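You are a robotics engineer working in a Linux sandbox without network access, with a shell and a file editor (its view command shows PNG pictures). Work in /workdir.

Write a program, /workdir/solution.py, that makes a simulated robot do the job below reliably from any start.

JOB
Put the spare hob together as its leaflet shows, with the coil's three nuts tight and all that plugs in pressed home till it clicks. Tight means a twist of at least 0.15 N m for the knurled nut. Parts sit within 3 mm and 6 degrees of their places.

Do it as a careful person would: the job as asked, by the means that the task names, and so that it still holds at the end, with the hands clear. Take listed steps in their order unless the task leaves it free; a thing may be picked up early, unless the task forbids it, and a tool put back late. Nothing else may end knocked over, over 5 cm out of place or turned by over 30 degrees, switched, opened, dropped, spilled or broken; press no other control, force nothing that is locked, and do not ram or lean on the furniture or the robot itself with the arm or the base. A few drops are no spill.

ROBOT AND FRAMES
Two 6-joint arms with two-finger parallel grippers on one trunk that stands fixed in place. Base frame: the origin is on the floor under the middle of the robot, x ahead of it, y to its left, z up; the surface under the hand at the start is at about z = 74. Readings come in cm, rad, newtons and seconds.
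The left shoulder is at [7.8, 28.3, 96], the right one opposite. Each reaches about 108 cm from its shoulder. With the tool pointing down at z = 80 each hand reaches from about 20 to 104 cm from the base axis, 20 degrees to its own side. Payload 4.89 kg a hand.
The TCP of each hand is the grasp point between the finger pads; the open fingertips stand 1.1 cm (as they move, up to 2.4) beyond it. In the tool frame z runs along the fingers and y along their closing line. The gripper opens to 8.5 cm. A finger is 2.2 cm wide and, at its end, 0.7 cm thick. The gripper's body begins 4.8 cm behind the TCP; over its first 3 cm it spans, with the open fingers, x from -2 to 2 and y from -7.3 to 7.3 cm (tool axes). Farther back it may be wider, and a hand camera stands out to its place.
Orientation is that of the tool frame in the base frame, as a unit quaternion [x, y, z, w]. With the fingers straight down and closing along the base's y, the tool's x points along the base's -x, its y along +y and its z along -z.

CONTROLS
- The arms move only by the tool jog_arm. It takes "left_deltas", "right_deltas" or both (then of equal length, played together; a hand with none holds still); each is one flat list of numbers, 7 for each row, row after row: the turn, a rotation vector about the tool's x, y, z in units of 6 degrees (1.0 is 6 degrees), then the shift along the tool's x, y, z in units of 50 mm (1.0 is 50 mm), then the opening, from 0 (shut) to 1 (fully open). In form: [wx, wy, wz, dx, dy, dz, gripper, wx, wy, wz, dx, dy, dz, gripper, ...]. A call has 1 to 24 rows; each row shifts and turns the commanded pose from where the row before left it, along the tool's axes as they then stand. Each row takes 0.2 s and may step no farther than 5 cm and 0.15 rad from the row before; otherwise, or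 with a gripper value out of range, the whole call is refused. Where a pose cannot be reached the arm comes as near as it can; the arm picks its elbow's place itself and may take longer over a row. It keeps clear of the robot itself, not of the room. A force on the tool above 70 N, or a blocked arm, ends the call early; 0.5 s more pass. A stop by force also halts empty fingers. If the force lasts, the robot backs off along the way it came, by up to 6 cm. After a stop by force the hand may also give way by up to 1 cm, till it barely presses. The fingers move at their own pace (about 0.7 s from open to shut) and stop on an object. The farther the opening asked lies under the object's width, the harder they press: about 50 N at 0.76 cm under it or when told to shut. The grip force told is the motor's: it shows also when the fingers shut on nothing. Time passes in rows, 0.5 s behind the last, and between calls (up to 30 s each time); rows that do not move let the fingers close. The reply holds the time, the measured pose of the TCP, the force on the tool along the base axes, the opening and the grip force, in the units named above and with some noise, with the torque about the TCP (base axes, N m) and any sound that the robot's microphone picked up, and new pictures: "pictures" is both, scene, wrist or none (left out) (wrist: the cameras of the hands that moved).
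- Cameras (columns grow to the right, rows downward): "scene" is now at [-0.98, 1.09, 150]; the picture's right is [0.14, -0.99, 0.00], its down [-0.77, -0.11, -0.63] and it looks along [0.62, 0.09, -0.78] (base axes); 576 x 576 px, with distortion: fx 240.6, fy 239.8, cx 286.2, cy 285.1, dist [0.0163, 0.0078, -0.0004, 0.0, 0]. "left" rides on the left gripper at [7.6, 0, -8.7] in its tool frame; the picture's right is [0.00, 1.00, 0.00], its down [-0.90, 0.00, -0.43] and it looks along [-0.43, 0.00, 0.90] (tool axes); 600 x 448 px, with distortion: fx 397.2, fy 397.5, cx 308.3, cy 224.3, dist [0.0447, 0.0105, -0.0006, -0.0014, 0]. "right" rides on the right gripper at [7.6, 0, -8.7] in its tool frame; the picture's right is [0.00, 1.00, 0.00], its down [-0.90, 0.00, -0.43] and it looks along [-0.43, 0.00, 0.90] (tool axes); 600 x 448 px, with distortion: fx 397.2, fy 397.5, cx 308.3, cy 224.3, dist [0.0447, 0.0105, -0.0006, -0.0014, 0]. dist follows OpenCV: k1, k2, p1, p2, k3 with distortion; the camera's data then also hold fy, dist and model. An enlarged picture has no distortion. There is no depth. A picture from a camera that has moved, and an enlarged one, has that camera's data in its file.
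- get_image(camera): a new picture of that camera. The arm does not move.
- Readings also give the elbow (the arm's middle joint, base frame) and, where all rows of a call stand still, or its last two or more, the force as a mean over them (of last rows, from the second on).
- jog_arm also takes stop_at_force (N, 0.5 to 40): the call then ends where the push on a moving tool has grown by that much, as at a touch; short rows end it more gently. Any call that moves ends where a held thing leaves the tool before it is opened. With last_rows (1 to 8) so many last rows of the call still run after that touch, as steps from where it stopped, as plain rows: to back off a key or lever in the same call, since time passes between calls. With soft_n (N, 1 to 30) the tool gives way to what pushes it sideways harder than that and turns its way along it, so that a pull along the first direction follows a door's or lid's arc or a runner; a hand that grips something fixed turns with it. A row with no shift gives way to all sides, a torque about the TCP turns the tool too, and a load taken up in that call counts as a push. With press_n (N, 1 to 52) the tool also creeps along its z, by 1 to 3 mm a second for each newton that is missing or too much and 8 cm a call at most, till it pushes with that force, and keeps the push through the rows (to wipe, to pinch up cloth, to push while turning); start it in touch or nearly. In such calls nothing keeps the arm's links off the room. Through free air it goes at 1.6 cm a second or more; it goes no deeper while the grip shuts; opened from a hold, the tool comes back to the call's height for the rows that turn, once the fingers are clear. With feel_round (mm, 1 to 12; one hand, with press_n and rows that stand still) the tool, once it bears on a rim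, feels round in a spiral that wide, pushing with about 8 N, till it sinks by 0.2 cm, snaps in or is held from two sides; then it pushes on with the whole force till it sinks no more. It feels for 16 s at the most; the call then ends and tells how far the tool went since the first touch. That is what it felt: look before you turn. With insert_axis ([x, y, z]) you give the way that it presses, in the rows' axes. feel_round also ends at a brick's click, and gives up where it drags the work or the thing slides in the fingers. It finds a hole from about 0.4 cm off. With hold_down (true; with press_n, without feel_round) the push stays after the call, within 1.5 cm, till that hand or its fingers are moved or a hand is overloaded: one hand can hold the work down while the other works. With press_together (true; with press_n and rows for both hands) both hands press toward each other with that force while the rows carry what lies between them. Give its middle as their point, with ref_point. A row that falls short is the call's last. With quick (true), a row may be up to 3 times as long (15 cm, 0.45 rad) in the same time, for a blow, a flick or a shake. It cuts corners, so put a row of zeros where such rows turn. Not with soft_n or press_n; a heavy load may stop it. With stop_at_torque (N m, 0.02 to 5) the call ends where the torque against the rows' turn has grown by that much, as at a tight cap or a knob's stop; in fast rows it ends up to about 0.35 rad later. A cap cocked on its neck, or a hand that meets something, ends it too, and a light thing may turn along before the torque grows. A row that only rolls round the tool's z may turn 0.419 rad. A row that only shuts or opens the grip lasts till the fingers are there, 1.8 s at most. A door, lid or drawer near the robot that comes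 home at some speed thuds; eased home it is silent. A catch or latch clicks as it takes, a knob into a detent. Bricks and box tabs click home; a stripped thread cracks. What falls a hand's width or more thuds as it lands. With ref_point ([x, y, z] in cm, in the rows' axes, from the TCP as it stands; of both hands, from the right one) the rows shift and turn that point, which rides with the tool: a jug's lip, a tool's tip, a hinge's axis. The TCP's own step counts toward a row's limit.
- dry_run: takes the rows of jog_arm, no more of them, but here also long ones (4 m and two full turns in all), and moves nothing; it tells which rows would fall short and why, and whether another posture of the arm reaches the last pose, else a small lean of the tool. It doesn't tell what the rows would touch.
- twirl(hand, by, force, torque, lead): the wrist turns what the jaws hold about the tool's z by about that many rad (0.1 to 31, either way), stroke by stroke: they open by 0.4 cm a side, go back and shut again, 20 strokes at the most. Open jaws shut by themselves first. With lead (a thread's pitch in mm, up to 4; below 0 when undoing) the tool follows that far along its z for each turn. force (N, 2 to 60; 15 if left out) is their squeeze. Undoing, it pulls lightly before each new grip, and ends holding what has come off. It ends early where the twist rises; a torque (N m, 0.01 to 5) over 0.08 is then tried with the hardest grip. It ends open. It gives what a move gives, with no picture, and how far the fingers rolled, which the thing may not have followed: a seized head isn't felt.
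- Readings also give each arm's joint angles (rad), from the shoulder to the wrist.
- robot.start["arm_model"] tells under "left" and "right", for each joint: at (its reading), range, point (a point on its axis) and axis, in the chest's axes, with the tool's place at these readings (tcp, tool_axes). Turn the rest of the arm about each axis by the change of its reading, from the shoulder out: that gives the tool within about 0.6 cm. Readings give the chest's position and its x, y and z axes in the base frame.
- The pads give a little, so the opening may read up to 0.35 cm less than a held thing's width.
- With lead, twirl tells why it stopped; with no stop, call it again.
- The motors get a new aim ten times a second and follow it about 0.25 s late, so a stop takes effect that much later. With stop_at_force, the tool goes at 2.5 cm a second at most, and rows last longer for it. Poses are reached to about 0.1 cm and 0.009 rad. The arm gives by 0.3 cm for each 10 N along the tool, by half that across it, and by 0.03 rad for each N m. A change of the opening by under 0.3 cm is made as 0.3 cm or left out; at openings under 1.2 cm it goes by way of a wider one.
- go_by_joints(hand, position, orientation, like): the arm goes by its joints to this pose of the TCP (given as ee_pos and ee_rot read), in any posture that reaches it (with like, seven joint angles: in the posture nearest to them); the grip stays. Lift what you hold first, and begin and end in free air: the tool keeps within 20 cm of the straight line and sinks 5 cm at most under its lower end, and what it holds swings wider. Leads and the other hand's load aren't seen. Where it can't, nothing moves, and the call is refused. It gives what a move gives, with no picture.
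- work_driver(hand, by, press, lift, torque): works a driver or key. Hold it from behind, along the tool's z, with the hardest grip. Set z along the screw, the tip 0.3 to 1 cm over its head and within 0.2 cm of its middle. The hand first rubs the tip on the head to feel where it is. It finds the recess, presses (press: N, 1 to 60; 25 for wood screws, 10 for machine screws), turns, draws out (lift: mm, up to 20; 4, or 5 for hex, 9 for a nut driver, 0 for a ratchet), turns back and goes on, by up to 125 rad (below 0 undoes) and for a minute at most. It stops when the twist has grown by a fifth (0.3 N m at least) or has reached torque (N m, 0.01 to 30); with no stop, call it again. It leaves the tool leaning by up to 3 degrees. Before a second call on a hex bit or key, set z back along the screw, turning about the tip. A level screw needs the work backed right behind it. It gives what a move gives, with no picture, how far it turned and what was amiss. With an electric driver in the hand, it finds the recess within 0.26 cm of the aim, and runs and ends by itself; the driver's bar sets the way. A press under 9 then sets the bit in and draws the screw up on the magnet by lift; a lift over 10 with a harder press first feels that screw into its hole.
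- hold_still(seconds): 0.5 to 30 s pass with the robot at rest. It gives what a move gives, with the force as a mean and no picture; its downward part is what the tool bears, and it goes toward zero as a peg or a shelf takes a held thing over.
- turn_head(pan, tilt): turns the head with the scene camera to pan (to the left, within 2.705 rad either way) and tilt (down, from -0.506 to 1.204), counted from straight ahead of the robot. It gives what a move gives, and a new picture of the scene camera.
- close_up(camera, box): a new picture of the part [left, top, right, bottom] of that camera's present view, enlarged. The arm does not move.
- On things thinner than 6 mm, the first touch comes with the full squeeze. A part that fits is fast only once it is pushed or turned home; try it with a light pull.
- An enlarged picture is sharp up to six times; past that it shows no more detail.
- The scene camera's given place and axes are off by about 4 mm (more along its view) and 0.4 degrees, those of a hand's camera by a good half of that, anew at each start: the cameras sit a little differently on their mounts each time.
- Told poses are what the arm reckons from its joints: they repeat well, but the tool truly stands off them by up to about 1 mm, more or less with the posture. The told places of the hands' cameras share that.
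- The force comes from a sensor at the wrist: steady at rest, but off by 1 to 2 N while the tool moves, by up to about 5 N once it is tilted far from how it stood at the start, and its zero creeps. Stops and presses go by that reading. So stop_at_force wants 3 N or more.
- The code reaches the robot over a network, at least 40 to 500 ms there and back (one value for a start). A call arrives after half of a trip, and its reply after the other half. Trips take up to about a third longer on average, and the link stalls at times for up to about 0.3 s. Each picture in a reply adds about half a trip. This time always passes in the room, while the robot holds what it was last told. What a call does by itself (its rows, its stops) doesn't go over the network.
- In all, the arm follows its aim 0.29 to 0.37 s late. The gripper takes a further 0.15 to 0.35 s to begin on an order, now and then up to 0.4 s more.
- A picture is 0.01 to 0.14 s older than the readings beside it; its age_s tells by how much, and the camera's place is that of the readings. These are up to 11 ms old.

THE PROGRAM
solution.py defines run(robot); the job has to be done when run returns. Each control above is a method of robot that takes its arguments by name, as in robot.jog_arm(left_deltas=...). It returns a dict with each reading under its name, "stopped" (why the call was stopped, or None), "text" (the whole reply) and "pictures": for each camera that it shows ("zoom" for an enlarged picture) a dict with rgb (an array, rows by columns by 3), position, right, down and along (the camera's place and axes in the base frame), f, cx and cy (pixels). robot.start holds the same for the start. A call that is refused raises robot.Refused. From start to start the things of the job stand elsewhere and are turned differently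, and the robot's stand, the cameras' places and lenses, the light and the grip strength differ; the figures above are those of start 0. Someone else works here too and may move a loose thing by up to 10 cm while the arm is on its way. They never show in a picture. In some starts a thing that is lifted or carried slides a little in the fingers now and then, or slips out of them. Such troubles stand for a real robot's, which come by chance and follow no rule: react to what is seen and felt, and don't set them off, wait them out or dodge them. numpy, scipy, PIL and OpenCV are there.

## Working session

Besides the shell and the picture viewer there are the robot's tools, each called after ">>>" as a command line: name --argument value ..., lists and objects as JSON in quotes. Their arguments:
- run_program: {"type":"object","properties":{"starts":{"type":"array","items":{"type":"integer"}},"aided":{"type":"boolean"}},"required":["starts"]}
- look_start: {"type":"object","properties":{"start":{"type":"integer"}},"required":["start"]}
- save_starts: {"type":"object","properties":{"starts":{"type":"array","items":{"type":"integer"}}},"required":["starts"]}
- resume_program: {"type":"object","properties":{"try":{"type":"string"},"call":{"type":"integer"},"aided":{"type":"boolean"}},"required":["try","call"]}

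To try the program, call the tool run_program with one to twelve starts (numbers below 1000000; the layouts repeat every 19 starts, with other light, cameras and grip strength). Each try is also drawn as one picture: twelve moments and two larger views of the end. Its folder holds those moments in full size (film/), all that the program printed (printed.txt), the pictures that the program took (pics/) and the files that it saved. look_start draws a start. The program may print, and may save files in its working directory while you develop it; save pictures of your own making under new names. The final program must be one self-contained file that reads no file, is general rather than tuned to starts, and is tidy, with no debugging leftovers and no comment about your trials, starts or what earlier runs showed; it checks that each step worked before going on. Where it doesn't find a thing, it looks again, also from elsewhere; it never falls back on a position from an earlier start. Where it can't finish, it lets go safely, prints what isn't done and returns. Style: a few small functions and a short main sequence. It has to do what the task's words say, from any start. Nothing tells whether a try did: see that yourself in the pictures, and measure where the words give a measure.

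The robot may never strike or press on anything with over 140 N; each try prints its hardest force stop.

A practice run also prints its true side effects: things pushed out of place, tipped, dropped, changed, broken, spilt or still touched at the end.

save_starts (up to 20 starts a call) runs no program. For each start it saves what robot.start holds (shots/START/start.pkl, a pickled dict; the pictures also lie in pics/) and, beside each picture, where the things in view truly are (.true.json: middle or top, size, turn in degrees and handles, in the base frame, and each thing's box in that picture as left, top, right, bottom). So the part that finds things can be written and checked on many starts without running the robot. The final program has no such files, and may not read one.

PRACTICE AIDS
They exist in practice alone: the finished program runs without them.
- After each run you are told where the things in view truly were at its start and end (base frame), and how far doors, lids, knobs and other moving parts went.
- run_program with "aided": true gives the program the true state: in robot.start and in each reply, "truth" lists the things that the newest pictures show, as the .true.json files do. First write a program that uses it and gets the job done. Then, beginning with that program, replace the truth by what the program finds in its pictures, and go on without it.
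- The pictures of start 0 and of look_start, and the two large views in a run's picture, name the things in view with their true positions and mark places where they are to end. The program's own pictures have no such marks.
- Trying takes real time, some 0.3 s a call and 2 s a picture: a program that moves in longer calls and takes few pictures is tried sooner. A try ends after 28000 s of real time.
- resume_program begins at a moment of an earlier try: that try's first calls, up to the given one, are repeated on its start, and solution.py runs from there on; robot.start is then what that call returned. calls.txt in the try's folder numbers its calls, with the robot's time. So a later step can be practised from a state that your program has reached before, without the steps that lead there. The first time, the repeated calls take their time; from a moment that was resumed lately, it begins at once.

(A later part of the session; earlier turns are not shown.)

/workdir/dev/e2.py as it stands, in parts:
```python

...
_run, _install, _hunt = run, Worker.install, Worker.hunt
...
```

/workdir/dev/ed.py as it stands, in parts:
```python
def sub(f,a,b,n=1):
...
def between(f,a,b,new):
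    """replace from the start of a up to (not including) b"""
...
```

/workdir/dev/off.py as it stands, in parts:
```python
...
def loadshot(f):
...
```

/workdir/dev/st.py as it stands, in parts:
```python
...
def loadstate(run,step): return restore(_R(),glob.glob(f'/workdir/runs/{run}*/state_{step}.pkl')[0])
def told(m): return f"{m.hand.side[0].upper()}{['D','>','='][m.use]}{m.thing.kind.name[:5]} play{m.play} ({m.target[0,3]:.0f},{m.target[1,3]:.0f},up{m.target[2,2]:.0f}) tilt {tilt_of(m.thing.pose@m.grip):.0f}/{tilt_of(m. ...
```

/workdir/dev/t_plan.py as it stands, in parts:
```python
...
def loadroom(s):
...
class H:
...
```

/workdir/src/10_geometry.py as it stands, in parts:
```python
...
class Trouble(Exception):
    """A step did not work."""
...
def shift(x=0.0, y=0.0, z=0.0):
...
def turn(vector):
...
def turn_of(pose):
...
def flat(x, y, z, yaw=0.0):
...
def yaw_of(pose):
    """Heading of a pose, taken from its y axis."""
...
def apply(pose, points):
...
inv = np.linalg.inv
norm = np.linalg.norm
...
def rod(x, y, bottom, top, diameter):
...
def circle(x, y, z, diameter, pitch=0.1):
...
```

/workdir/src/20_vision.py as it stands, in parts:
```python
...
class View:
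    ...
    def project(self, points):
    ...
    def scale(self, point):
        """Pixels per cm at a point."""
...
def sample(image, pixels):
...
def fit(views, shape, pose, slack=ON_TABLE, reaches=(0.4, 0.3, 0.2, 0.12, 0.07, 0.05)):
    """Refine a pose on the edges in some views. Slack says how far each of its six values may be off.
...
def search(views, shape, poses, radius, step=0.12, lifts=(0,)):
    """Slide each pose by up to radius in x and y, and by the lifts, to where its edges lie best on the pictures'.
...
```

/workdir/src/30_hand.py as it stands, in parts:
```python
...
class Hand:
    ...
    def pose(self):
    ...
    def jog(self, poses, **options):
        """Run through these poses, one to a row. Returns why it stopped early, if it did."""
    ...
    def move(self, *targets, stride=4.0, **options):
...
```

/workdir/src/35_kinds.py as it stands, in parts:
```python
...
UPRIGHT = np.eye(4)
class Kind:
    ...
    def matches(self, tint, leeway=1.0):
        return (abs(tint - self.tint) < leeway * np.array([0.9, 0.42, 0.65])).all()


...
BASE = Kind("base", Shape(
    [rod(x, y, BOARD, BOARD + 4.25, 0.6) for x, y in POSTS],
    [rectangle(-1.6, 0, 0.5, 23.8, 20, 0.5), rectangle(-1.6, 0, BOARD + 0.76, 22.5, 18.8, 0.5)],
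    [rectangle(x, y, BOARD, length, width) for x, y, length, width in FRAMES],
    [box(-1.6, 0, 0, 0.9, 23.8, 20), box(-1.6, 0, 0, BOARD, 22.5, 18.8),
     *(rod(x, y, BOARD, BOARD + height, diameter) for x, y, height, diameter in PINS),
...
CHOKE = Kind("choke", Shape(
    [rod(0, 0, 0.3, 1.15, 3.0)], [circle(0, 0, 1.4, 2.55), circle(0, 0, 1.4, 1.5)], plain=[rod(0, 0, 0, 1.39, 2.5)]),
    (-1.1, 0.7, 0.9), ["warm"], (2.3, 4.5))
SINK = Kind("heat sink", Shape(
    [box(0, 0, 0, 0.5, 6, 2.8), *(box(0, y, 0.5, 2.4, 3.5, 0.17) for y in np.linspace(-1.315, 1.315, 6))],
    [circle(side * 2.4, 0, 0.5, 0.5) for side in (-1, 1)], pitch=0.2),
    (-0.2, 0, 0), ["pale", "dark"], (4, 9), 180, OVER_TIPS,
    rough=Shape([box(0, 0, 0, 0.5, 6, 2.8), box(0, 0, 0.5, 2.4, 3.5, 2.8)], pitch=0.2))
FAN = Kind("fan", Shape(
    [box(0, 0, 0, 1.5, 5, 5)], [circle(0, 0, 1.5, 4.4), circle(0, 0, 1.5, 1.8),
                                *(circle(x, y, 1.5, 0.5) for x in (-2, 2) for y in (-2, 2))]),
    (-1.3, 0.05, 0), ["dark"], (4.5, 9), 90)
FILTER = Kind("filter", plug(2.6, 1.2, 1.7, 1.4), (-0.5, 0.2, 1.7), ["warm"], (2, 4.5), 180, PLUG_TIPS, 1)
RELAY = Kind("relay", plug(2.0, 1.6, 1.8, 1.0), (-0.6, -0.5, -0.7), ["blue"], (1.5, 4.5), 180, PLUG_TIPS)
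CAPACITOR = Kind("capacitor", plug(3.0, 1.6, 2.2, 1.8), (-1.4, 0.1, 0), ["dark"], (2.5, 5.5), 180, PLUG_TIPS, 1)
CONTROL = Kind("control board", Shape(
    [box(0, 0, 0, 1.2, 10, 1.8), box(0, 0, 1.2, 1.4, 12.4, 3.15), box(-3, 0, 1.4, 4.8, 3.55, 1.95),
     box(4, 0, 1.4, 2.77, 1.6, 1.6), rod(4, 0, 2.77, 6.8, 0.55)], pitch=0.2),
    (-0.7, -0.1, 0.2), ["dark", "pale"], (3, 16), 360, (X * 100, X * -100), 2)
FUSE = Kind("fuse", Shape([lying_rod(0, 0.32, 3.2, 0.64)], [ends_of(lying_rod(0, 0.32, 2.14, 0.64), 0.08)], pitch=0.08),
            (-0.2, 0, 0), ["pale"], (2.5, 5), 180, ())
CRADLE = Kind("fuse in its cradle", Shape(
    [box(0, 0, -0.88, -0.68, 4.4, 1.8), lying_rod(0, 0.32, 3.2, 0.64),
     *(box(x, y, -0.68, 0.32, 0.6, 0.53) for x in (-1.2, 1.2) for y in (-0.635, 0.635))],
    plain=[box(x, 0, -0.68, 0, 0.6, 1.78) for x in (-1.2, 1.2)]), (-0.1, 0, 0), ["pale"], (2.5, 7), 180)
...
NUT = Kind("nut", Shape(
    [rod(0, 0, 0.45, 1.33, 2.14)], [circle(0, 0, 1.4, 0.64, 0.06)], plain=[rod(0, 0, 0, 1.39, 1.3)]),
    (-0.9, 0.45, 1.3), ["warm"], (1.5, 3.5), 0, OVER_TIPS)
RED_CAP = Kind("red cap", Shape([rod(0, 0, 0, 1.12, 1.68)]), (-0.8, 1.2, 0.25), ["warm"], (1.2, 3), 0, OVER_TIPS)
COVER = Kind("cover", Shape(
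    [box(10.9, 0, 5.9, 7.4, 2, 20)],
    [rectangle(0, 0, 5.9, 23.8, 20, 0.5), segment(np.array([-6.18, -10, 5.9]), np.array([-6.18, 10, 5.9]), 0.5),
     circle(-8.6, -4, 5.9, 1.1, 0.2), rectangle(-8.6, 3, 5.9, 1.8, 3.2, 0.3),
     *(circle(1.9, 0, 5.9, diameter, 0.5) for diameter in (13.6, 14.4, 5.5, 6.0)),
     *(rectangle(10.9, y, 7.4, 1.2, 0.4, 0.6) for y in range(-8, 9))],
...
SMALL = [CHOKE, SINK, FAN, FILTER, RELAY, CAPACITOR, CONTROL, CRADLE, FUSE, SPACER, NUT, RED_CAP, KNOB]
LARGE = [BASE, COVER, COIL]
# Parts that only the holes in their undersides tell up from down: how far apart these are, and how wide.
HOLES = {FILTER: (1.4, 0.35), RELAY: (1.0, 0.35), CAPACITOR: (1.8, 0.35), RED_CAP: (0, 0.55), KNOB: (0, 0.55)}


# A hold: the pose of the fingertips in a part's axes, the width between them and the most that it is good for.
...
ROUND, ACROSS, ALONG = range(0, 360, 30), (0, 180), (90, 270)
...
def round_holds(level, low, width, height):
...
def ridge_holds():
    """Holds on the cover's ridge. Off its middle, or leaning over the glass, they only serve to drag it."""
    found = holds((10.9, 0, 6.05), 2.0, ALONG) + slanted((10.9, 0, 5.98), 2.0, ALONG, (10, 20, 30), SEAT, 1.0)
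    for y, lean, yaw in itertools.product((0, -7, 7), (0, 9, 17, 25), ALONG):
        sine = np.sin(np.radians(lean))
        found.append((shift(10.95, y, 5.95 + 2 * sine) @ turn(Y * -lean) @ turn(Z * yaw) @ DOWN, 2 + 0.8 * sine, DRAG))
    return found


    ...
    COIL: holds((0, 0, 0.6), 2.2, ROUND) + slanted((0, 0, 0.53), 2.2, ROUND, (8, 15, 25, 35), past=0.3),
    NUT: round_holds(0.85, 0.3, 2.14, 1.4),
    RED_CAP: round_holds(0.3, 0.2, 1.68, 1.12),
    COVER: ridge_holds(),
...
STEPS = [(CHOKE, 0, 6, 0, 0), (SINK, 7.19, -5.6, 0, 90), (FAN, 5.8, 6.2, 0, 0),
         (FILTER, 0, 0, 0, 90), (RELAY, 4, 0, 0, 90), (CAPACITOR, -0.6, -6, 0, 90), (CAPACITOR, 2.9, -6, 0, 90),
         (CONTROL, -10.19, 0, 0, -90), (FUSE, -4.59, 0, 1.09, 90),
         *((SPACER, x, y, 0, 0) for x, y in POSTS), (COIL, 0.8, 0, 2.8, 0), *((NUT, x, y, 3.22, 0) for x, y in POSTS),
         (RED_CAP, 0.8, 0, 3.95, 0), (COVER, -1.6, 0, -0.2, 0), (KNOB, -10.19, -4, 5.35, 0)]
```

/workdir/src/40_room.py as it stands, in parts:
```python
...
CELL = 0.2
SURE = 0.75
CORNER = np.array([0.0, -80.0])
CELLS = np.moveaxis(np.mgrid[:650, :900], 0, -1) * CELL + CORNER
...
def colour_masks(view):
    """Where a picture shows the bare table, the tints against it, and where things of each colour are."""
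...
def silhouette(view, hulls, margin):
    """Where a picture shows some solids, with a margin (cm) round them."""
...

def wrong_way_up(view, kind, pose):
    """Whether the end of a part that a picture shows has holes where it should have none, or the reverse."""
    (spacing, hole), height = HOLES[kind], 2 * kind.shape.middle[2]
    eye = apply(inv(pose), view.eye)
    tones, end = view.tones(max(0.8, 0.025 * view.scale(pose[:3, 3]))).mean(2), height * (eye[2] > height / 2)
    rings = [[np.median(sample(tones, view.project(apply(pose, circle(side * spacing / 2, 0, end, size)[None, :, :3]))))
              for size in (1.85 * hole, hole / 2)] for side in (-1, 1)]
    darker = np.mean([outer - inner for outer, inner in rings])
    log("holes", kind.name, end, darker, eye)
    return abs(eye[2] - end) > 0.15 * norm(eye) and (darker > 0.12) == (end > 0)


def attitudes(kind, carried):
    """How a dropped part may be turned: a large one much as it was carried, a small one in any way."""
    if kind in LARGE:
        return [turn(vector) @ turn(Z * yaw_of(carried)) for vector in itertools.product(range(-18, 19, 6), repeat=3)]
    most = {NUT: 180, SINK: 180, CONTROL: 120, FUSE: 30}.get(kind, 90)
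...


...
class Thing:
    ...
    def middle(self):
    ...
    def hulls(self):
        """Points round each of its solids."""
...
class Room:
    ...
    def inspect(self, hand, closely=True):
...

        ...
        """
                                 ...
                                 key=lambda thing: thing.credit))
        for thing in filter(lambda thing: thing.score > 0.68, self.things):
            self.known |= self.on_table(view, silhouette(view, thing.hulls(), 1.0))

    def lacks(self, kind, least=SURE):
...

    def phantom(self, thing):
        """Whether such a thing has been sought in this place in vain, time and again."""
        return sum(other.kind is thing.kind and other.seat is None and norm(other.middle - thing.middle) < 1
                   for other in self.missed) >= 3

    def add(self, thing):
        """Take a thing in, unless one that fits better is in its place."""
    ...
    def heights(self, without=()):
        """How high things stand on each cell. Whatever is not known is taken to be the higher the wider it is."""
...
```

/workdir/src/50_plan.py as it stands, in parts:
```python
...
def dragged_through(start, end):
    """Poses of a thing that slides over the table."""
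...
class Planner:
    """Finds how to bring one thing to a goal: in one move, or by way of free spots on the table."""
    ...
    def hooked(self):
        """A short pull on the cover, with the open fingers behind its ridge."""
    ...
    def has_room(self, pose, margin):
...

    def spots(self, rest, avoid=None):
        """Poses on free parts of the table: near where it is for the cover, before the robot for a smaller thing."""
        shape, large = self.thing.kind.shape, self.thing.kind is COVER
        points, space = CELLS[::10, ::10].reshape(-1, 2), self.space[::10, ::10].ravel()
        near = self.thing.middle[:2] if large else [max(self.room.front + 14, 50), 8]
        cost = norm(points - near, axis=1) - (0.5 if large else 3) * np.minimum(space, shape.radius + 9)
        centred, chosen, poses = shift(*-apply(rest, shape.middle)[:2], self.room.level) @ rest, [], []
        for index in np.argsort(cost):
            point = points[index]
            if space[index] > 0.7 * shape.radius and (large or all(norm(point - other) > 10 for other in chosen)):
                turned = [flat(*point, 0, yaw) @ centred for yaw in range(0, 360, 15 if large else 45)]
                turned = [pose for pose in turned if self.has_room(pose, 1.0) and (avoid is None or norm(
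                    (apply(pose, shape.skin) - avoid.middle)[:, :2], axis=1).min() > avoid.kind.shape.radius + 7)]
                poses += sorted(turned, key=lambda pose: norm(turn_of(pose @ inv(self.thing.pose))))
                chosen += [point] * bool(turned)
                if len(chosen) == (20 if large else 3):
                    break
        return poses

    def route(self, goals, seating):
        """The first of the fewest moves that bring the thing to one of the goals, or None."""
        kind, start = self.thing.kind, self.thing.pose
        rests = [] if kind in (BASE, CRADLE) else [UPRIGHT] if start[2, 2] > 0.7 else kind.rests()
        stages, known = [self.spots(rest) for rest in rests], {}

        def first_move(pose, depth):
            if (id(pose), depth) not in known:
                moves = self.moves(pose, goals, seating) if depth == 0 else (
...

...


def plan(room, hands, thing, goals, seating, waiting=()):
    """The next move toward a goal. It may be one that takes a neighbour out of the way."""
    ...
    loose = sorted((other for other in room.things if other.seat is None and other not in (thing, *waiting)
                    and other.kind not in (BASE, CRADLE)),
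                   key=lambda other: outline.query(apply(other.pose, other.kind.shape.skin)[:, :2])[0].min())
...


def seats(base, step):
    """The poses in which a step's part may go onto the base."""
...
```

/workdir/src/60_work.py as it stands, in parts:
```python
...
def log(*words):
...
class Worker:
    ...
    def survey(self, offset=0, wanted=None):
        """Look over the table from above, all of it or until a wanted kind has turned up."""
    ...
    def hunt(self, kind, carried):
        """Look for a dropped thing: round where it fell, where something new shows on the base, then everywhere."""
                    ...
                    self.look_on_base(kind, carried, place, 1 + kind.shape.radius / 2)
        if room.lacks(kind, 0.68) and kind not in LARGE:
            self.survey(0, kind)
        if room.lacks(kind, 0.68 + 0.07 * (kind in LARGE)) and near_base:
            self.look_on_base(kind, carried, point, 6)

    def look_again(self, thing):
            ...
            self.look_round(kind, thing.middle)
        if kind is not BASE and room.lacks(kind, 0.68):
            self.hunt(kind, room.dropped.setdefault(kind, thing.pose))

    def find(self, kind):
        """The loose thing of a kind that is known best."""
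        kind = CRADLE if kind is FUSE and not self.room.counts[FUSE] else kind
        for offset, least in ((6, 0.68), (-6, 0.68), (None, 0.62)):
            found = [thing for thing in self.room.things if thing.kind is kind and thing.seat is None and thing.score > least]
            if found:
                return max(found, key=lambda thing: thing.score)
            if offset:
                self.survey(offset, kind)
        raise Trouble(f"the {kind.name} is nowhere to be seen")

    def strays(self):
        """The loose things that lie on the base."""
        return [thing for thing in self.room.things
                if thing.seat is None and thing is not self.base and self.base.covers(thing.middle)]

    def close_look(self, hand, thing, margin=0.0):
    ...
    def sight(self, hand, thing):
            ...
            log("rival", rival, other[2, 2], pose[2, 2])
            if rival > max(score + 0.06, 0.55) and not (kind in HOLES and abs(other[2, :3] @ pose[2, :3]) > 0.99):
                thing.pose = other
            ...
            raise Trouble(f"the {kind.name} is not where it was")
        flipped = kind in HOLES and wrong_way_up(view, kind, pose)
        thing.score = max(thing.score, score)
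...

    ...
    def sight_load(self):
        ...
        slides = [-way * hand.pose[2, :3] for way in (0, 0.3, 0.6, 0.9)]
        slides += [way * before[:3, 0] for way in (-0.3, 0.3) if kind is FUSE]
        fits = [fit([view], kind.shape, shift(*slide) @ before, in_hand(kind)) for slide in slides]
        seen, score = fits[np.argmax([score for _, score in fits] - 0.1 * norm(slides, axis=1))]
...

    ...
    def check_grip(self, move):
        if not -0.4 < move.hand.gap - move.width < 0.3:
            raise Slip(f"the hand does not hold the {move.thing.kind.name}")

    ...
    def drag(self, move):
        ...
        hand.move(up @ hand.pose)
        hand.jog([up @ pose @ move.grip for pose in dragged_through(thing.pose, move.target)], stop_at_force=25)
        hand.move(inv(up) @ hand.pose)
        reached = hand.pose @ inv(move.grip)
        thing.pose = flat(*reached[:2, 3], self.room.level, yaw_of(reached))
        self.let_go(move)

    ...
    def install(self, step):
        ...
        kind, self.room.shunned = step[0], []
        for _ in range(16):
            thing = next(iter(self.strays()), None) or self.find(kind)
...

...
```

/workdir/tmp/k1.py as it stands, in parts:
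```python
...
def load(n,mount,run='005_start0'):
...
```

View /workdir/tmp/a.png

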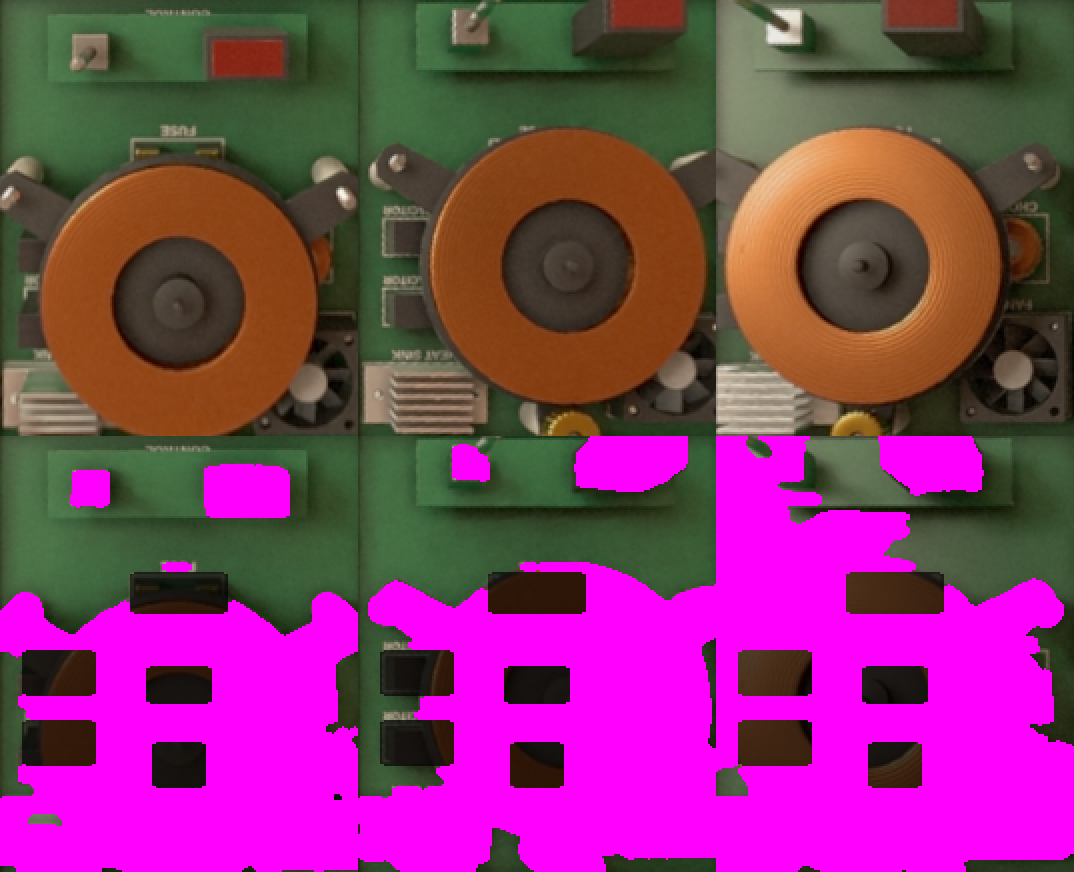

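```bash
cd /workdir; cat dev/t_tint.py; cat > tmp/n8.py <<'EOF'
exec(open('/workdir/dev/off.py').read())
KN={k.name:k for k in SMALL+LARGE}
def tint(v,kind,p):
    t=colour_masks(v)[1]; th=Thing(kind,p); return np.median(t[silhouette(v,th.hulls(),0)],0)
print('hunts')
for f in sorted(glob.glob('/workdir/runs/0[23]*/s*_hunt.pkl')):
    d=pickle.load(open(f,'rb'))
    if d['things'][0][0]=='nut' and d['f']<450 and not np.allclose(d['things'][0][1],d['things'][1][1]):
        v=loadshot(f); t=tint(v,NUT,d['things'][0][1]); print(f[14:],apply(d['things'][0][1],NUT.shape.middle).round(1),t.round(2),round(t[2]-t[1],2))
EOF
python3 tmp/n8.py | awk 'NR%1==0' | cut -c1-100 | head -70
```

```text
exec(open('/workdir/dev/off.py').read())
KN={k.name:k for k in SMALL+LARGE}
NAMES={'heat sink':'heat sink','copper choke':'choke','white spacer':'spacer','black capacitor':'capacitor','blue relay':'relay','yellow filter':'filter','knurled nut':'nut','fan':'fan','control board':'control board','fuse':'cradle'}
st={}
for s in range(7,19):
    th=[Thing(KN[n],p,sc) for n,p,sc in pickle.load(open(f'tmp/room{s}.pkl','rb'))[0] if sc>.8]
    for tr in truth(s):
        if tr['name']=='heat sink': th.append(Thing(SINK,flat(*tr['centre'][:2],74,tr['yaw'])))
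    for d in recs(s):
        v=FakeHand(d).look(); bare,_=colour_masks(v)
        tint=np.log((v.rgb+2)/(np.median(v.rgb[bare],0)+2))
        for t in th:
            if not v.shows(np.vstack(t.hulls())).all() or t.middle[0]<36: continue
            m=t.silhouette(v,0); x=np.median(tint[m],0)
            st.setdefault(t.kind.name,[]).append([x.mean(),x[0]-x[1],x[1]-x[2],s,d['side']=='left'])
for n,a in st.items():
    a=np.array(a); print(f'{n:14}',len(a),*[np.percentile(a[:,k],[0,5,50,95,100]).round(2) for k in range(3)])
hunts
021_start32/s137_hunt.pkl [81.3 13.6 79.4] [-0.92  0.34  1.19] 0.85
021_start32/s138_hunt.pkl [81.3 13.6 79.4] [-1.41  0.45  1.36] 0.91
021_start32/s139_hunt.pkl [81.3 13.6 79.4] [-1.14  0.38  1.13] 0.74
021_start34/s142_hunt.pkl [69.4 -8.7 75.2] [-0.96  0.35  1.16] 0.81
021_start34/s143_hunt.pkl [69.4 -8.7 75.2] [-1.17  0.35  1.24] 0.89
021_start34/s144_hunt.pkl [69.4 -8.7 75.2] [0.05 0.04 0.31] 0.27
021_start34/s148_hunt.pkl [69.4 -8.6 75.1] [-1.27  0.4   1.29] 0.89
021_start34/s149_hunt.pkl [69.4 -8.6 75.1] [-1.43  0.39  1.36] 0.97
021_start34/s150_hunt.pkl [69.4 -8.6 75.1] [-0.33  0.17  0.7 ] 0.52
021_start36/s115_hunt.pkl [66.1 33.3 76.4] [-1.42  0.45  1.47] 1.02
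021_start36/s116_hunt.pkl [66.1 33.3 76.4] [-1.5   0.47  1.65] 1.17
021_start36/s117_hunt.pkl [66.1 33.3 76.4] [-0.74  0.26  1.2 ] 0.94
021_start56/s164_hunt.pkl [56.5 14.3 74.8] [-1.45  0.45  1.58] 1.13
021_start56/s165_hunt.pkl [56.5 14.3 74.8] [-1.31  0.48  1.21] 0.73
021_start56/s166_hunt.pkl [56.5 14.3 74.8] [-1.14  0.37  1.35] 0.98
021_start56/s169_hunt.pkl [61.6 12.2 74.3] [-1.19  0.35  1.19] 0.84
021_start56/s170_hunt.pkl [61.6 12.2 74.3] [-1.23  0.37  1.3 ] 0.93
021_start56/s171_hunt.pkl [61.6 12.2 74.3] [-0.82  0.29  1.  ] 0.71
021_start56/s173_hunt.pkl [61.7 12.8 73.9] [-1.33  0.36  0.93] 0.58
021_start56/s174_hunt.pkl [61.7 12.8 73.9] [-1.37  0.4   1.25] 0.85
021_start56/s175_hunt.pkl [61.7 12.8 73.9] [-1.19  0.31  0.92] 0.61
030_start48/s109_hunt.pkl [75.8 18.8 79.5] [-1.55  0.15  0.07] -0.08
030_start48/s111_hunt.pkl [75.8 18.8 79.5] [-1.27  0.1   0.03] -0.07
030_start48/s113_hunt.pkl [75.8 18.8 79.5] [-1.1   0.04  0.08] 0.05
030_start48/s126_hunt.pkl [81.4 20.6 78. ] [-2.17  0.15  0.27] 0.12
030_start48/s128_hunt.pkl [81.4 20.6 78. ] [-2.13 -0.2   0.63] 0.83
030_start48/s130_hunt.pkl [81.4 20.6 78. ] [-2.46  0.21  0.51] 0.3
030_start48/s132_hunt.pkl [76.  19.1 78.4] [-1.5   0.14  0.08] -0.05
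030_start48/s134_hunt.pkl [76.  19.1 78.4] [-1.44  0.11  0.07] -0.04
030_start48/s136_hunt.pkl [76.  19.1 78.4] [-0.93  0.05  0.  ] -0.05
030_start48/s138_hunt.pkl [75.9 18.9 78.3] [-1.5   0.18  0.15] -0.03
030_start48/s140_hunt.pkl [75.9 18.9 78.3] [-1.58  0.11  0.08] -0.03
030_start48/s142_hunt.pkl [75.9 18.9 78.3] [-0.94  0.09  0.09] 0.0
030_start48/s147_hunt.pkl [75.8 19.1 78.4] [-1.48  0.13  0.07] -0.06
030_start48/s149_hunt.pkl [75.8 19.1 78.4] [-1.4   0.1   0.05] -0.05
030_start48/s151_hunt.pkl [75.8 19.1 78.4] [-0.92  0.04  0.01] -0.03
030_start48/s153_hunt.pkl [68.6 18.2 75.6] [-1.7  -0.51  0.65] 1.16
030_start48/s155_hunt.pkl [68.6 18.2 75.6] [-1.99 -0.12  0.51] 0.64
030_start48/s157_hunt.pkl [68.6 18.2 75.6] [-1.96 -0.54  0.72] 1.26
030_start48/s162_hunt.pkl [75.9 19.1 78.2] [-1.45  0.12  0.08] -0.04
030_start48/s164_hunt.pkl [75.9 19.1 78.2] [-1.43  0.11  0.07] -0.04
030_start48/s166_hunt.pkl [75.9 19.1 78.2] [-0.92  0.05  0.01] -0.04
030_start48/s168_hunt.pkl [68.6 18.1 75.6] [-1.77 -0.5   0.67] 1.17
030_start48/s170_hunt.pkl [68.6 18.1 75.6] [-1.99 -0.12  0.49] 0.61
030_start48/s172_hunt.pkl [68.6 18.1 75.6] [-1.94 -0.54  0.68] 1.22
030_start48/s177_hunt.pkl [81.4 20.6 77.8] [-2.24  0.14  0.29] 0.16
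030_start48/s179_hunt.pkl [81.4 20.6 77.8] [-2.12 -0.21  0.64] 0.86
030_start48/s181_hunt.pkl [81.4 20.6 77.8] [-2.46  0.24  0.48] 0.25
030_start48/s183_hunt.pkl [77.9 20.2 77.3] [-1.77  0.64  0.91] 0.27
030_start48/s185_hunt.pkl [77.9 20.2 77.3] [-1.58  0.08  0.71] 0.63
030_start48/s187_hunt.pkl [77.9 20.2 77.3] [-1.83  0.65  0.86] 0.21
030_start51/s095_hunt.pkl [77.8 20.4 76.2] [-1.58  0.44  0.65] 0.21
030_start51/s097_hunt.pkl [77.8 20.4 76.2] [-1.42  0.7   0.9 ] 0.2
030_start51/s099_hunt.pkl [77.8 20.4 76.2] [-1.73  0.54  0.91] 0.37
030_start51/s101_hunt.pkl [78.2 19.8 77.2] [-1.66  0.72  0.83] 0.11
030_start51/s103_hunt.pkl [78.2 19.8 77.2] [-1.33  0.85  0.98] 0.13
030_start51/s105_hunt.pkl [78.2 19.8 77.2] [-1.72  0.61  0.72] 0.11
030_start51/s107_hunt.pkl [77.9 19.9 77.9] [-1.61  0.68  0.83] 0.15
030_start51/s109_hunt.pkl [77.9 19.9 77.9] [-1.57 -0.34  0.6 ] 0.94
030_start51/s111_hunt.pkl [77.9 19.9 77.9] [-1.63  0.54  0.71] 0.17
030_start51/s113_hunt.pkl [77.9 19.9 78. ] [-1.66  0.66  0.85] 0.19
030_start51/s115_hunt.pkl [77.9 19.9 78. ] [-1.58 -0.41  0.57] 0.99
030_start51/s117_hunt.pkl [77.9 19.9 78. ] [-1.65  0.54  0.66] 0.12
030_start51/s119_hunt.pkl [78.2 19.8 77. ] [-1.62  0.72  0.83] 0.11
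030_start51/s121_hunt.pkl [78.2 19.8 77. ] [-1.37  0.86  1.03] 0.17
030_start51/s123_hunt.pkl [78.2 19.8 77. ] [-1.69  0.65  0.79] 0.15
030_start51/s125_hunt.pkl [78.2 19.6 78.8] [-1.79  0.5   0.68] 0.17
030_start51/s127_hunt.pkl [78.2 19.6 78.8] [-1.59 -0.4   0.56] 0.97
030_start51/s129_hunt.pkl [78.2 19.6 78.8] [-1.88  0.56  0.46] -0.1
```

```bash
cd /workdir; cat > tmp/ed31.py <<'EOF'
exec(open('/workdir/dev/ed.py').read())
K='src/35_kinds.py'; R='src/40_room.py'; P='src/50_plan.py'; W='src/60_work.py'
sub(K,'''        return (abs(tint - self.tint) < leeway * np.array([0.9, 0.42, 0.65])).all()
''','''        """Whether a tint may be its own. The nut's brass has to be yellower than copper, too."""
        off = (tint - self.tint) / leeway
        return (abs(off) < [0.9, 0.42, 0.65]).all() and (self is not NUT or off[2] - off[1] > -0.42)
''')
sub(K,'''    [rod(0, 0, 0.45, 1.33, 2.14)], [circle(0, 0, 1.4, 0.64, 0.06)], plain=[rod(0, 0, 0, 1.39, 1.3)]),
''','''    [rod(0, 0, 0.45, 1.33, 2.14), rod(0, 0, 0, 0.5, 1.35)], [circle(0, 0, z, 0.64, 0.06) for z in (0, 1.4)],
    plain=[rod(0, 0, 0, 1.39, 1.3)]),
''')
sub(K,'''    NUT: round_holds(0.85, 0.3, 2.14, 1.4),
''','''    NUT: [hold for hold in round_holds(0.85, 0.3, 2.14, 1.4) if not 0.6 < hold[0][2, 2] < 0.9],  # not onto the collar
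''')
sub(K,'(0, 9, 17, 25), ALONG','(0, 9, 15, 21), ALONG')
between(R,'def wrong_way_up','def attitudes','''def shows_holes(view, kind, pose, end):
    """Whether a part's end at this height is darker where the holes would be than round them."""
    (spacing, hole), tones = HOLES[kind], view.tones(max(0.8, 0.025 * view.scale(pose[:3, 3]))).mean(2)
    rings = [[np.median(sample(tones, view.project(apply(pose, circle(side * spacing / 2, 0, end, size)[None, :, :3]))))
              for size in (1.85 * hole, hole / 2)] for side in (-1, 1)]
    log("holes", kind.name, end, np.mean([outer - inner for outer, inner in rings]))
    return np.mean([outer - inner for outer, inner in rings]) > 0.12


def shows_collar(view, pose, end):
    """Whether sharp edges run round the face of a nut's knurled part at this height."""
    tones = view.tones(max(0.8, 0.015 * view.scale(pose[:3, 3]))).mean(2)
    rings = np.arange(0.45, 0.9, 0.04)[:, None, None] * circle(0, 0, 0, 2, np.pi / 120)[:, :3] + end * Z
    spokes = sample(tones, view.project(apply(pose, rings))).reshape(len(rings), -1, 6).mean(2)
    log("collar", end, np.percentile(abs(np.diff(spokes, 2, 0)).max(0), 75) * 10)
    return np.percentile(abs(np.diff(spokes, 2, 0)).max(0), 75) > 0.09


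def wrong_way_up(view, kind, pose):
    """Whether a picture shows a part's underside where its top should be, or the reverse."""
    eye, height = apply(inv(pose), view.eye), 2 * kind.shape.middle[2]
    top = eye[2] > height / 2
    if kind is NUT:
        return abs(eye[2] - 0.9) > 0.35 * norm(eye) and shows_collar(view, pose, 1.33 if top else 0.45) == top
    return abs(eye[2] - height * top) > 0.15 * norm(eye) and shows_holes(view, kind, pose, height * top) == top


''')
between(R,'    def phantom','    def add','''    def phantom(self, thing):
        """Whether a thing that fits poorly has been sought in this place in vain, and more than once."""
        return thing.score < SURE and sum(other.kind is thing.kind and other.seat is None
                                          and norm((other.middle - thing.middle)[:2]) < 1.5 for other in self.missed) > 1

''')
sub(P,'''                    and other.kind not in (BASE, CRADLE)),''','''                    and other.kind not in (BASE, CRADLE) and other.score > LIKELY),''')
sub(R,'SURE = 0.75\n','SURE, LIKELY = 0.75, 0.68\n')
sub(R,'thing.score > 0.68','thing.score > LIKELY')
sub(W,'room.lacks(kind, 0.68) and kind not in LARGE','room.lacks(kind, LIKELY) and kind not in LARGE')
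sub(W,'room.lacks(kind, 0.68 + 0.07 * (kind in LARGE))','room.lacks(kind, SURE if kind in LARGE else LIKELY)')
sub(W,'kind is not BASE and room.lacks(kind, 0.68)','kind is not BASE and room.lacks(kind, LIKELY)')
between(P,'    def spots','    def route','''    def spots(self, rest, avoid=None):
        """Poses on free parts of the table: near where it is for the cover, before the robot for a smaller thing.

        They are farther than it now is from a thing to avoid.
        """
        shape, large = self.thing.kind.shape, self.thing.kind is COVER
        points, space = CELLS[::10, ::10].reshape(-1, 2), self.space[::10, ::10].ravel()
        near = self.thing.middle[:2] if large else [max(self.room.front + 14, 50), 8]
        cost = norm(points - near, axis=1) - (0.5 if large else 3) * np.minimum(space, shape.radius + 9)
        centred, chosen, poses = shift(*-apply(rest, shape.middle)[:2], self.room.level) @ rest, [], []

        def apart(pose):
            return norm((apply(pose, shape.skin) - avoid.middle)[:, :2], axis=1).min()

        least = avoid and max(avoid.kind.shape.radius + 7, apart(self.thing.pose) + 2)
        for index in np.argsort(cost):
            point = points[index]
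            if space[index] > 0.7 * shape.radius and (large or all(norm(point - other) > 10 for other in chosen)):
                turned = [flat(*point, 0, yaw) @ centred for yaw in range(0, 360, 15 if large else 45)]
                turned = [pose for pose in turned if self.has_room(pose, 1.0) and (not avoid or apart(pose) > least)]
                poses += sorted(turned, key=lambda pose: norm(turn_of(pose @ inv(self.thing.pose))))
                chosen += [point] * bool(turned)
                if len(chosen) == (20 if large else 3):
                    break
        return poses

''')
between(W,'    def find(self','    def strays','''    def find(self, kind):
        """The loose thing of a kind that is known best. Failing one, the table is searched twice, then where it fell."""
        kind, room = CRADLE if kind is FUSE and not self.room.counts[FUSE] else kind, self.room
        for offset in (6, -6, 0, None):
            least = LIKELY if offset or kind is NUT else 0.62
            found = [thing for thing in room.things if thing.kind is kind and thing.seat is None and thing.score > least]
            if found:
                return max(found, key=lambda thing: thing.score)
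            if offset:
                self.survey(offset, kind)
            elif offset == 0 and kind in room.dropped:
                room.missed = []
                self.hunt(kind, room.dropped[kind])
        raise Trouble(f"the {kind.name} is nowhere to be seen")

''')
sub(W,'not (kind in HOLES and abs(','not (kind in TWO_FACED and abs(')
sub(W,'flipped = kind in HOLES and','flipped = kind in TWO_FACED and')
sub(K,'KNOB: (0, 0.55)}\n','KNOB: (0, 0.55)}\nTWO_FACED = [*HOLES, NUT]\n')
sub(W,'''        slides += [way * before[:3, 0] for way in (-0.3, 0.3) if kind is FUSE]
''','')
sub(W,'move.hand.gap - move.width < 0.3','move.hand.gap - move.width < 0.12')
sub(W,'''        hand.jog([up @ pose @ move.grip for pose in dragged_through(thing.pose, move.target)], stop_at_force=25)
        hand.move(inv(up) @ hand.pose)
        reached = hand.pose @ inv(move.grip)
        thing.pose = flat(*reached[:2, 3], self.room.level, yaw_of(reached))
''','''        stopped = hand.jog([up @ pose @ move.grip for pose in dragged_through(thing.pose, move.target)], stop_at_force=20)
        hand.move(inv(up) @ hand.pose)
        reached = hand.pose @ inv(move.grip)
        thing.pose = flat(*reached[:2, 3], self.room.level, yaw_of(reached))
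        if stopped:
            raise Trouble(f"the {thing.kind.name} met something")
''')
sub(W,'for _ in range(16):','for _ in range(20):')
EOF
python3 tmp/ed31.py && python3 dev/build.py dev/dbg.py dev/e2.py && grep -h "^grip" runs/0[23]*/log.txt | awk '$5>10{k=$4; d=$3-$4; n[k]++; if(!(k in hi)||d>hi[k])hi[k]=d; if(!(k in lo)||d<lo[k])lo[k]=d} END{for(k in n)print k,n[k],lo[k],hi[k]}' | sort -n; grep -h "row.*push\|row.*grown\|touch" runs/030*/log.txt | cut -c1-160 | sed 's/#[0-9]*//; s/[0-9]\+/N/g' | sort | uniq -c | sort -rn | head -5; ls tmp/room*.pkl | wc -l
```

```text
1870 lines
-0.1 1 0.1 0.1
-0. 14 0 0
0. 22 0 0
0.1 9 -0.1 -0.1
0.28 11 -0.04 0.01
0.64 30 -0.01 0.01
1.20 14 -0.02 0.01
1.60 98 -0.09 0.01
1.68 23 -0.59 0.01
1.70 1 -0.02 -0.02
1.95 27 0.04 0.06
2.00 60 -0.01 0.01
2.13 5 -0.02 0
2.14 87 -0.54 0.17
2.20 47 -0.05 0.01
2.23 5 -0.08 -0.02
2.25 6 -0.06 -0.05
2.60 48 -0.02 0.01
2.80 39 -0.01 0.01
3.00 119 -0.12 0.01
3.14 29 -0.07 0
3.55 35 0.04 0.06
5 5 -0.01 0.02
5.00 36 -0.01 0.02
6.00 3 -0.02 0.01
      1     jog_arm the left tool went since the first touch: [-N.N, N.N, N.N] / stopped in row N (left hand): it sank and bears again, or is held from two sides;
      1     jog_arm the left tool went since the first touch: [-N.N, N.N, -N.N] / stopped in row N (left hand): it sank and bears again, or is held from two side
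      1     jog_arm the left tool went since the first touch: [-N.N, -N.N, N.N] / stopped in row N (left hand): it sank and bears again, or is held from two side
12
```

```bash
cd /workdir; sed -i 's/move.target)\], stop_at_force=20)/move.target)], stop_at_force=25)/' src/60_work.py; cat > tmp/n9.py <<'EOF'
exec(open('/workdir/dev/off.py').read())
out=pickle.load(open('/workdir/tmp/nuts.pkl','rb'))
coll={55,66,67,68,69,70,71,73,82,83,84,89,90,91,92,93,94,95,98}
sc=[]
for i,(f,p) in enumerate(out):
    if i in (23,64): continue
    v=loadshot(f); q,s=fit([v],NUT.shape,p); w=wrong_way_up(v,NUT,q)
    if w or i in coll or s<.7:
        t=''
        if w:
            q2=q@shift(*2*NUT.shape.middle)@turn(X*180); q2,_=search([v],NUT.shape,[q2],1.2)[0]; q2,s2=fit([v],NUT.shape,q2); t=f'-> {s2:.2f} {wrong_way_up(v,NUT,q2)} z{apply(q2,NUT.shape.middle)[2]:.2f}'
        print(i,i in coll,round(p[2,2]),f'{s:.2f}',w,t)
    else: sc.append(s)
print(np.percentile(sc,[0,10,50,100]))
EOF
python3 tmp/n9.py; (time python3 dev/t_plan.py 7 8 9 10 11 12 > tmp/p1.txt 2>&1 &  python3 dev/t_plan.py 13 14 15 16 17 18 > tmp/p2.txt 2>&1; wait); sleep 5; cat tmp/p1.txt tmp/p2.txt | cut -c1-420
```

```text
55 True -1 0.88 False 
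66 True -1 0.76 False 
67 True 1 0.85 True -> 0.82 False z74.70
68 True 1 0.83 True -> 0.79 False z74.70
69 True -1 0.84 False 
70 True 1 0.85 True -> 0.81 False z74.70
71 True 1 0.84 True -> 0.82 False z74.70
73 True 1 0.85 True -> 0.82 False z74.70
82 True 1 0.86 True -> 0.83 False z74.70
83 True 1 0.86 True -> 0.84 False z74.70
84 True 1 0.85 True -> 0.82 False z74.70
87 False -1 0.51 False 
88 False -1 0.48 True -> 0.57 False z74.69
89 True 0 0.58 True -> 0.51 False z75.07
90 True 1 0.54 True -> 0.63 False z74.70
91 True -1 0.46 False 
92 True 1 0.54 True -> 0.60 False z74.70
93 True -1 0.70 True -> 0.51 True z74.69
94 True -1 0.46 False 
95 True 1 0.54 True -> 0.47 False z74.70
96 False 1 0.70 True -> 0.60 False z80.13
97 False 0 0.35 False 
98 True -1 0.56 False 
[0.709 0.805 0.849 0.897]
7 2s R>filt!(48,18)45/45 R>capa!(50,22)45/45 R>capa!(50,22)45/45 
  FAIL control board [76. 55. 75.] pick ({'ball': 32, 'hand': 2, 'reach': 4}, (np.int64(41), np.float64(-1.8), [-1.6, 5.3, -3.2], [83.0, 49.2, 78.1])) seat ({'ok': 30, 'roll': 14, 'reach': 4}, None)
 L=fuse!30/30 R>spac(50,-4) R=spac L>coil(53,-8)15/15 L>nut(50,-4)15/15 L>nut(50,-4)30/30
8 1s L=chok! R>fan(50,10) L>filt(51,11)15/15 L>filt!(50,10)45/45 L>capa!(56,24)45/45 L>capa!(56,24)30/60 L>cont(56,24)50/50 L=fuse!30/30 R>spac(62,0)15/15 L>nut(62,0)15/15 L>nut(62,0)30/30 L>nut(62,0)30/30 L>cove!D(90,50,120)21/21 L=cove!30/30
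9 2s L>baseD(81,13) R>fan(54,6)15/15 L>filt!(54,4)45/45 L>rela!(54,4)30/30 R>capa!(56,2)45/45 R>capa!(56,2)45/45 L>cont(56,2)40/60 L>coveD(90,36,-15)15/15 L=fuse!30/30 R=spac L>coil(55,2)25/25 L>nut(54,4)15/15 R=nut L>coveD(84,38,-15)9/9
10 2s L>chok(50,10)15/15 R>fan(50,10) R>filt!(50,10)45/45 L>capa!(50,10)45/45 L>capa!(50,10)45/45 L>cont(50,14) L>cont(52,16)50/50 L>cove(86,38,165) L=fuse!30/30 R>spac(50,10)15/15 L>coil(51,16)15/15 R>nut(50,8)15/15 L>red (50,8)15/15
11 1s R>fan(46,0) L>filt!(46,4)45/45 L>capa!(46,4)30/60 L>capa!(46,4)30/60 L>cont(44,-0) L>cont(46,2)50/50 L=fuse!30/30 R=spac R=coil L>nut(50,6)15/15
12 1s L=chok! L>filt!(42,-10)45/45 L>capa!(54,-8)45/45 L>capa!(54,-8)45/45 L>cont(39,26) L>cont(42,26)50/50 L>cove(76,38,-15)10/10 L=fuse!30/30 R=nut
13 1s L=chok! R>fan(50,10) L>filt(49,10) L>filt!(50,10)45/45 L>rela(50,10)15/15 L>capa!(50,10)45/45 L>capa!(50,10)45/45 L>cont(50,7) L>cont(50,10)50/50 L=fuse!30/30 L>coil(51,8)15/15 L>nut(50,8)15/15 L>cove!HOOK(81,40,70)40/40 L>coveD(82,40,15)21/21 R=knob
14 1s R>chok(46,12) L=chok! L>filt!(46,12)45/45 R>capa!(46,12)45/45 R>capa!(48,-8)45/45 L>cont(46,20)50/50 L>cove(82,42,165) L=fuse!30/30 R>nut(50,8)15/15 R=knob
15 4s L>baseD(83,18) L=chok! L>filt!(54,16)45/45 R>capa!(54,16)45/45 L>capa!(56,8)45/45 L>cont(54,6) L>cont(56,8)50/50 L>coveD(86,48,-15)9/9 L>cove(90,46,-105)10/10 L=fuse!30/30 R>spac(56,8)15/15 L>coil(55,8)25/25 R>nut(54,8)15/15 R=nut R>red (54,8)15/15
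16 1s R>fan(58,-6) L=fan! R>filt!(58,-6)45/45 L>capa!(44,20)45/45 R>capa!(58,-6)45/45 L>cont(42,10)50/50 L=fuse!30/30 R=spac R=spac R=nut R=knob
17 1s L>fan!(46,8)45/45 L>filt!(48,10)45/45 L>capa!(48,10)45/45 L>capa!(48,10)45/45 L>cont(46,8)50/50 L=fuse!30/30
18 2s L>rela(56,8) L>baseD(80,11) L>chok(56,16)15/15 L=chok! L>fan(56,16)15/15 L>filt(55,16)15/15 L>filt!(56,16)45/45 L>capa!(56,8)45/45 R>capa!(56,8)30/60 L>cont(56,8)50/50 L=fuse!30/30 R=spac L>coil(57,-2)35/35 L=nut! L>cove!D(88,38,150)21/21 R=knob
real	0m9.660s
user	0m8.733s
sys	0m0.433s
```

```bash
cd /workdir; ls -d runs/*start7 runs/*start26 runs/*start45; grep -h "control" runs/023_start45/log.txt | cut -c1-150 | tail -8; cat runs/023_start45/printed.txt | tail -3; python3 - <<'EOF'
exec(open('/workdir/dev/t_plan.py').read().split("if __name__")[0])
r=loadroom(7); print(r.wall,[(t.kind.name,t.middle.round(0).tolist(),round(float(t.score),2)) for t in r.things if t.middle[1]>35 or t.score<.75])
EOF
```

```text
runs/008_start7
runs/009_start7
runs/018_start26
runs/023_start45
room [('choke', 61.0, -25.0, 0.85), ('filter', 88.0, -24.0, 0.8), ('nut', 80.0, -28.0, 0.86), ('red cap', 70.0, -17.0, 0.85), ('capacitor', 89.0, -31.
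MOVE left control board 1 0.35 [76.17 54.77 75.2 ] [ 57.35 -20.  ]
sight control board 0.84 [0.04 0.06] 0.01
GAVE UP the hands cannot get the control board to its place
Trying again: something slipped out of the left hand.
Trying again: something slipped out of the left hand.
Stopped: the hands cannot get the control board to its place. Not put in: control board, fuse, spacer, spacer, spacer, coil, nut, nut, nut, red cap, cover, knob.
59.10000000000001 [('capacitor', [89.0, -31.0, 75.0], 0.74), ('coil', [89.0, -7.0, 75.0], 0.75), ('heat sink', [53.0, -16.0, 75.0], 0.73), ('cover', [83.0, 39.0, 81.0], 0.85), ('control board', [76.0, 55.0, 75.0], 0.84), ('fuse in its cradle', [66.0, 48.0, 75.0], 0.78)]
```

```bash
cd /workdir; cat > tmp/p7.py <<'EOF'
exec(open('/workdir/dev/st.py').read())
room=loadroom(7); hands=[H('left',1),H('right',-1)]
base=next(t for t in room.things if t.kind is BASE)
room.things=[t for t in room.things if t.kind not in (CHOKE,SINK,FAN,FILTER,RELAY,CAPACITOR)]
c=next(t for t in room.things if t.kind is CONTROL); cov=next(t for t in room.things if t.kind is COVER)
print(yaw_of(cov.pose),cov.middle,yaw_of(c.pose),c.pose[2,:3])
for wo in ([],[cov]):
    m=Planner(room,hands,c,wo).route(seats(base.pose,STEPS[7]),True); print(m and told(m))
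P=Planner(room,hands,cov); sp=P.spots(UPRIGHT,c); print(len(sp),[(p[0,3],p[1,3],round(yaw_of(p))) for p in sp][:40])
m=P.route(sp,False); print(m and told(m)); m=P.hooked(); print(m and told(m))
h=room.heights(); im=np.clip((h-74)*28,0,255).astype(np.uint8)
cv2.imwrite('/workdir/tmp/a.png',cv2.resize(im[200:600,300:740][::-1,::-1],None,fx=1.4,fy=1.4))
w=loadstate('023_start45',7)
c=next(t for t in w.room.things if t.kind is CONTROL); print(told(plan(w.room,w.hands,c,seats(w.base.pose,STEPS[7]),True)))
EOF
python3 tmp/p7.py | sed 's/np.float64//g'
```

```text
0.07457323994921365 [83.08  39.416 80.65 ] -15.650660410890334 [ 0.     0.985 -0.174]
None
None
62 [((58.0), (34.0), 60), ((58.0), (34.0), -120), ((56.0), (36.0), -30), ((56.0), (36.0), 45), ((56.0), (36.0), -45), ((56.0), (36.0), 135), ((56.0), (36.0), -135), ((56.0), (36.0), 150), ((56.0), (34.0), 30), ((56.0), (34.0), 45), ((56.0), (34.0), 60), ((56.0), (34.0), 75), ((56.0), (34.0), -105), ((56.0), (34.0), -120), ((56.0), (34.0), -135), ((56.0), (34.0), -150), ((56.0), (38.0), -30), ((56.0), (38.0), -45), ((56.0), (38.0), -60), ((56.0), (38.0), 120), ((56.0), (38.0), 135), ((56.0), (38.0), 150), ((56.0), (32.0), 60), ((56.0), (32.0), 75), ((56.0), (32.0), -105), ((56.0), (32.0), -120), ((54.0), (34.0), 75), ((54.0), (34.0), -105), ((54.0), (38.0), -75), ((54.0), (38.0), 105), ((54.0), (32.0), 75), ((54.0), (32.0), 90), ((54.0), (32.0), -90), ((54.0), (32.0), -105), ((54.0), (40.0), -75), ((54.0), (40.0), 105), ((54.0), (42.0), -75), ((54.0), (42.0), 105), ((54.0), (30.0), 75), ((54.0), (30.0), 90)]
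L>cover play0.6 (58,34,up1) tilt 0/0
LDcover play0 (81,39,up1) tilt 30/30Traceback (most recent call last):
  File "/workdir/tmp/p7.py", line 14, in <module>
    c=next(t for t in w.room.things if t.kind is CONTROL); print(told(plan(w.room,w.hands,c,seats(w.base.pose,STEPS[7]),True)))
                                                                      ~~~~^^^^^^^^^^^^^^^^^^^^^^^^^^^^^^^^^^^^^^^^^^^^^^^^^^^
  File "/workdir/src/50_plan.py", line 156, in plan
    raise Trouble(f"the hands cannot get the {thing.kind.name} to its place")
Trouble: the hands cannot get the control board to its place
```

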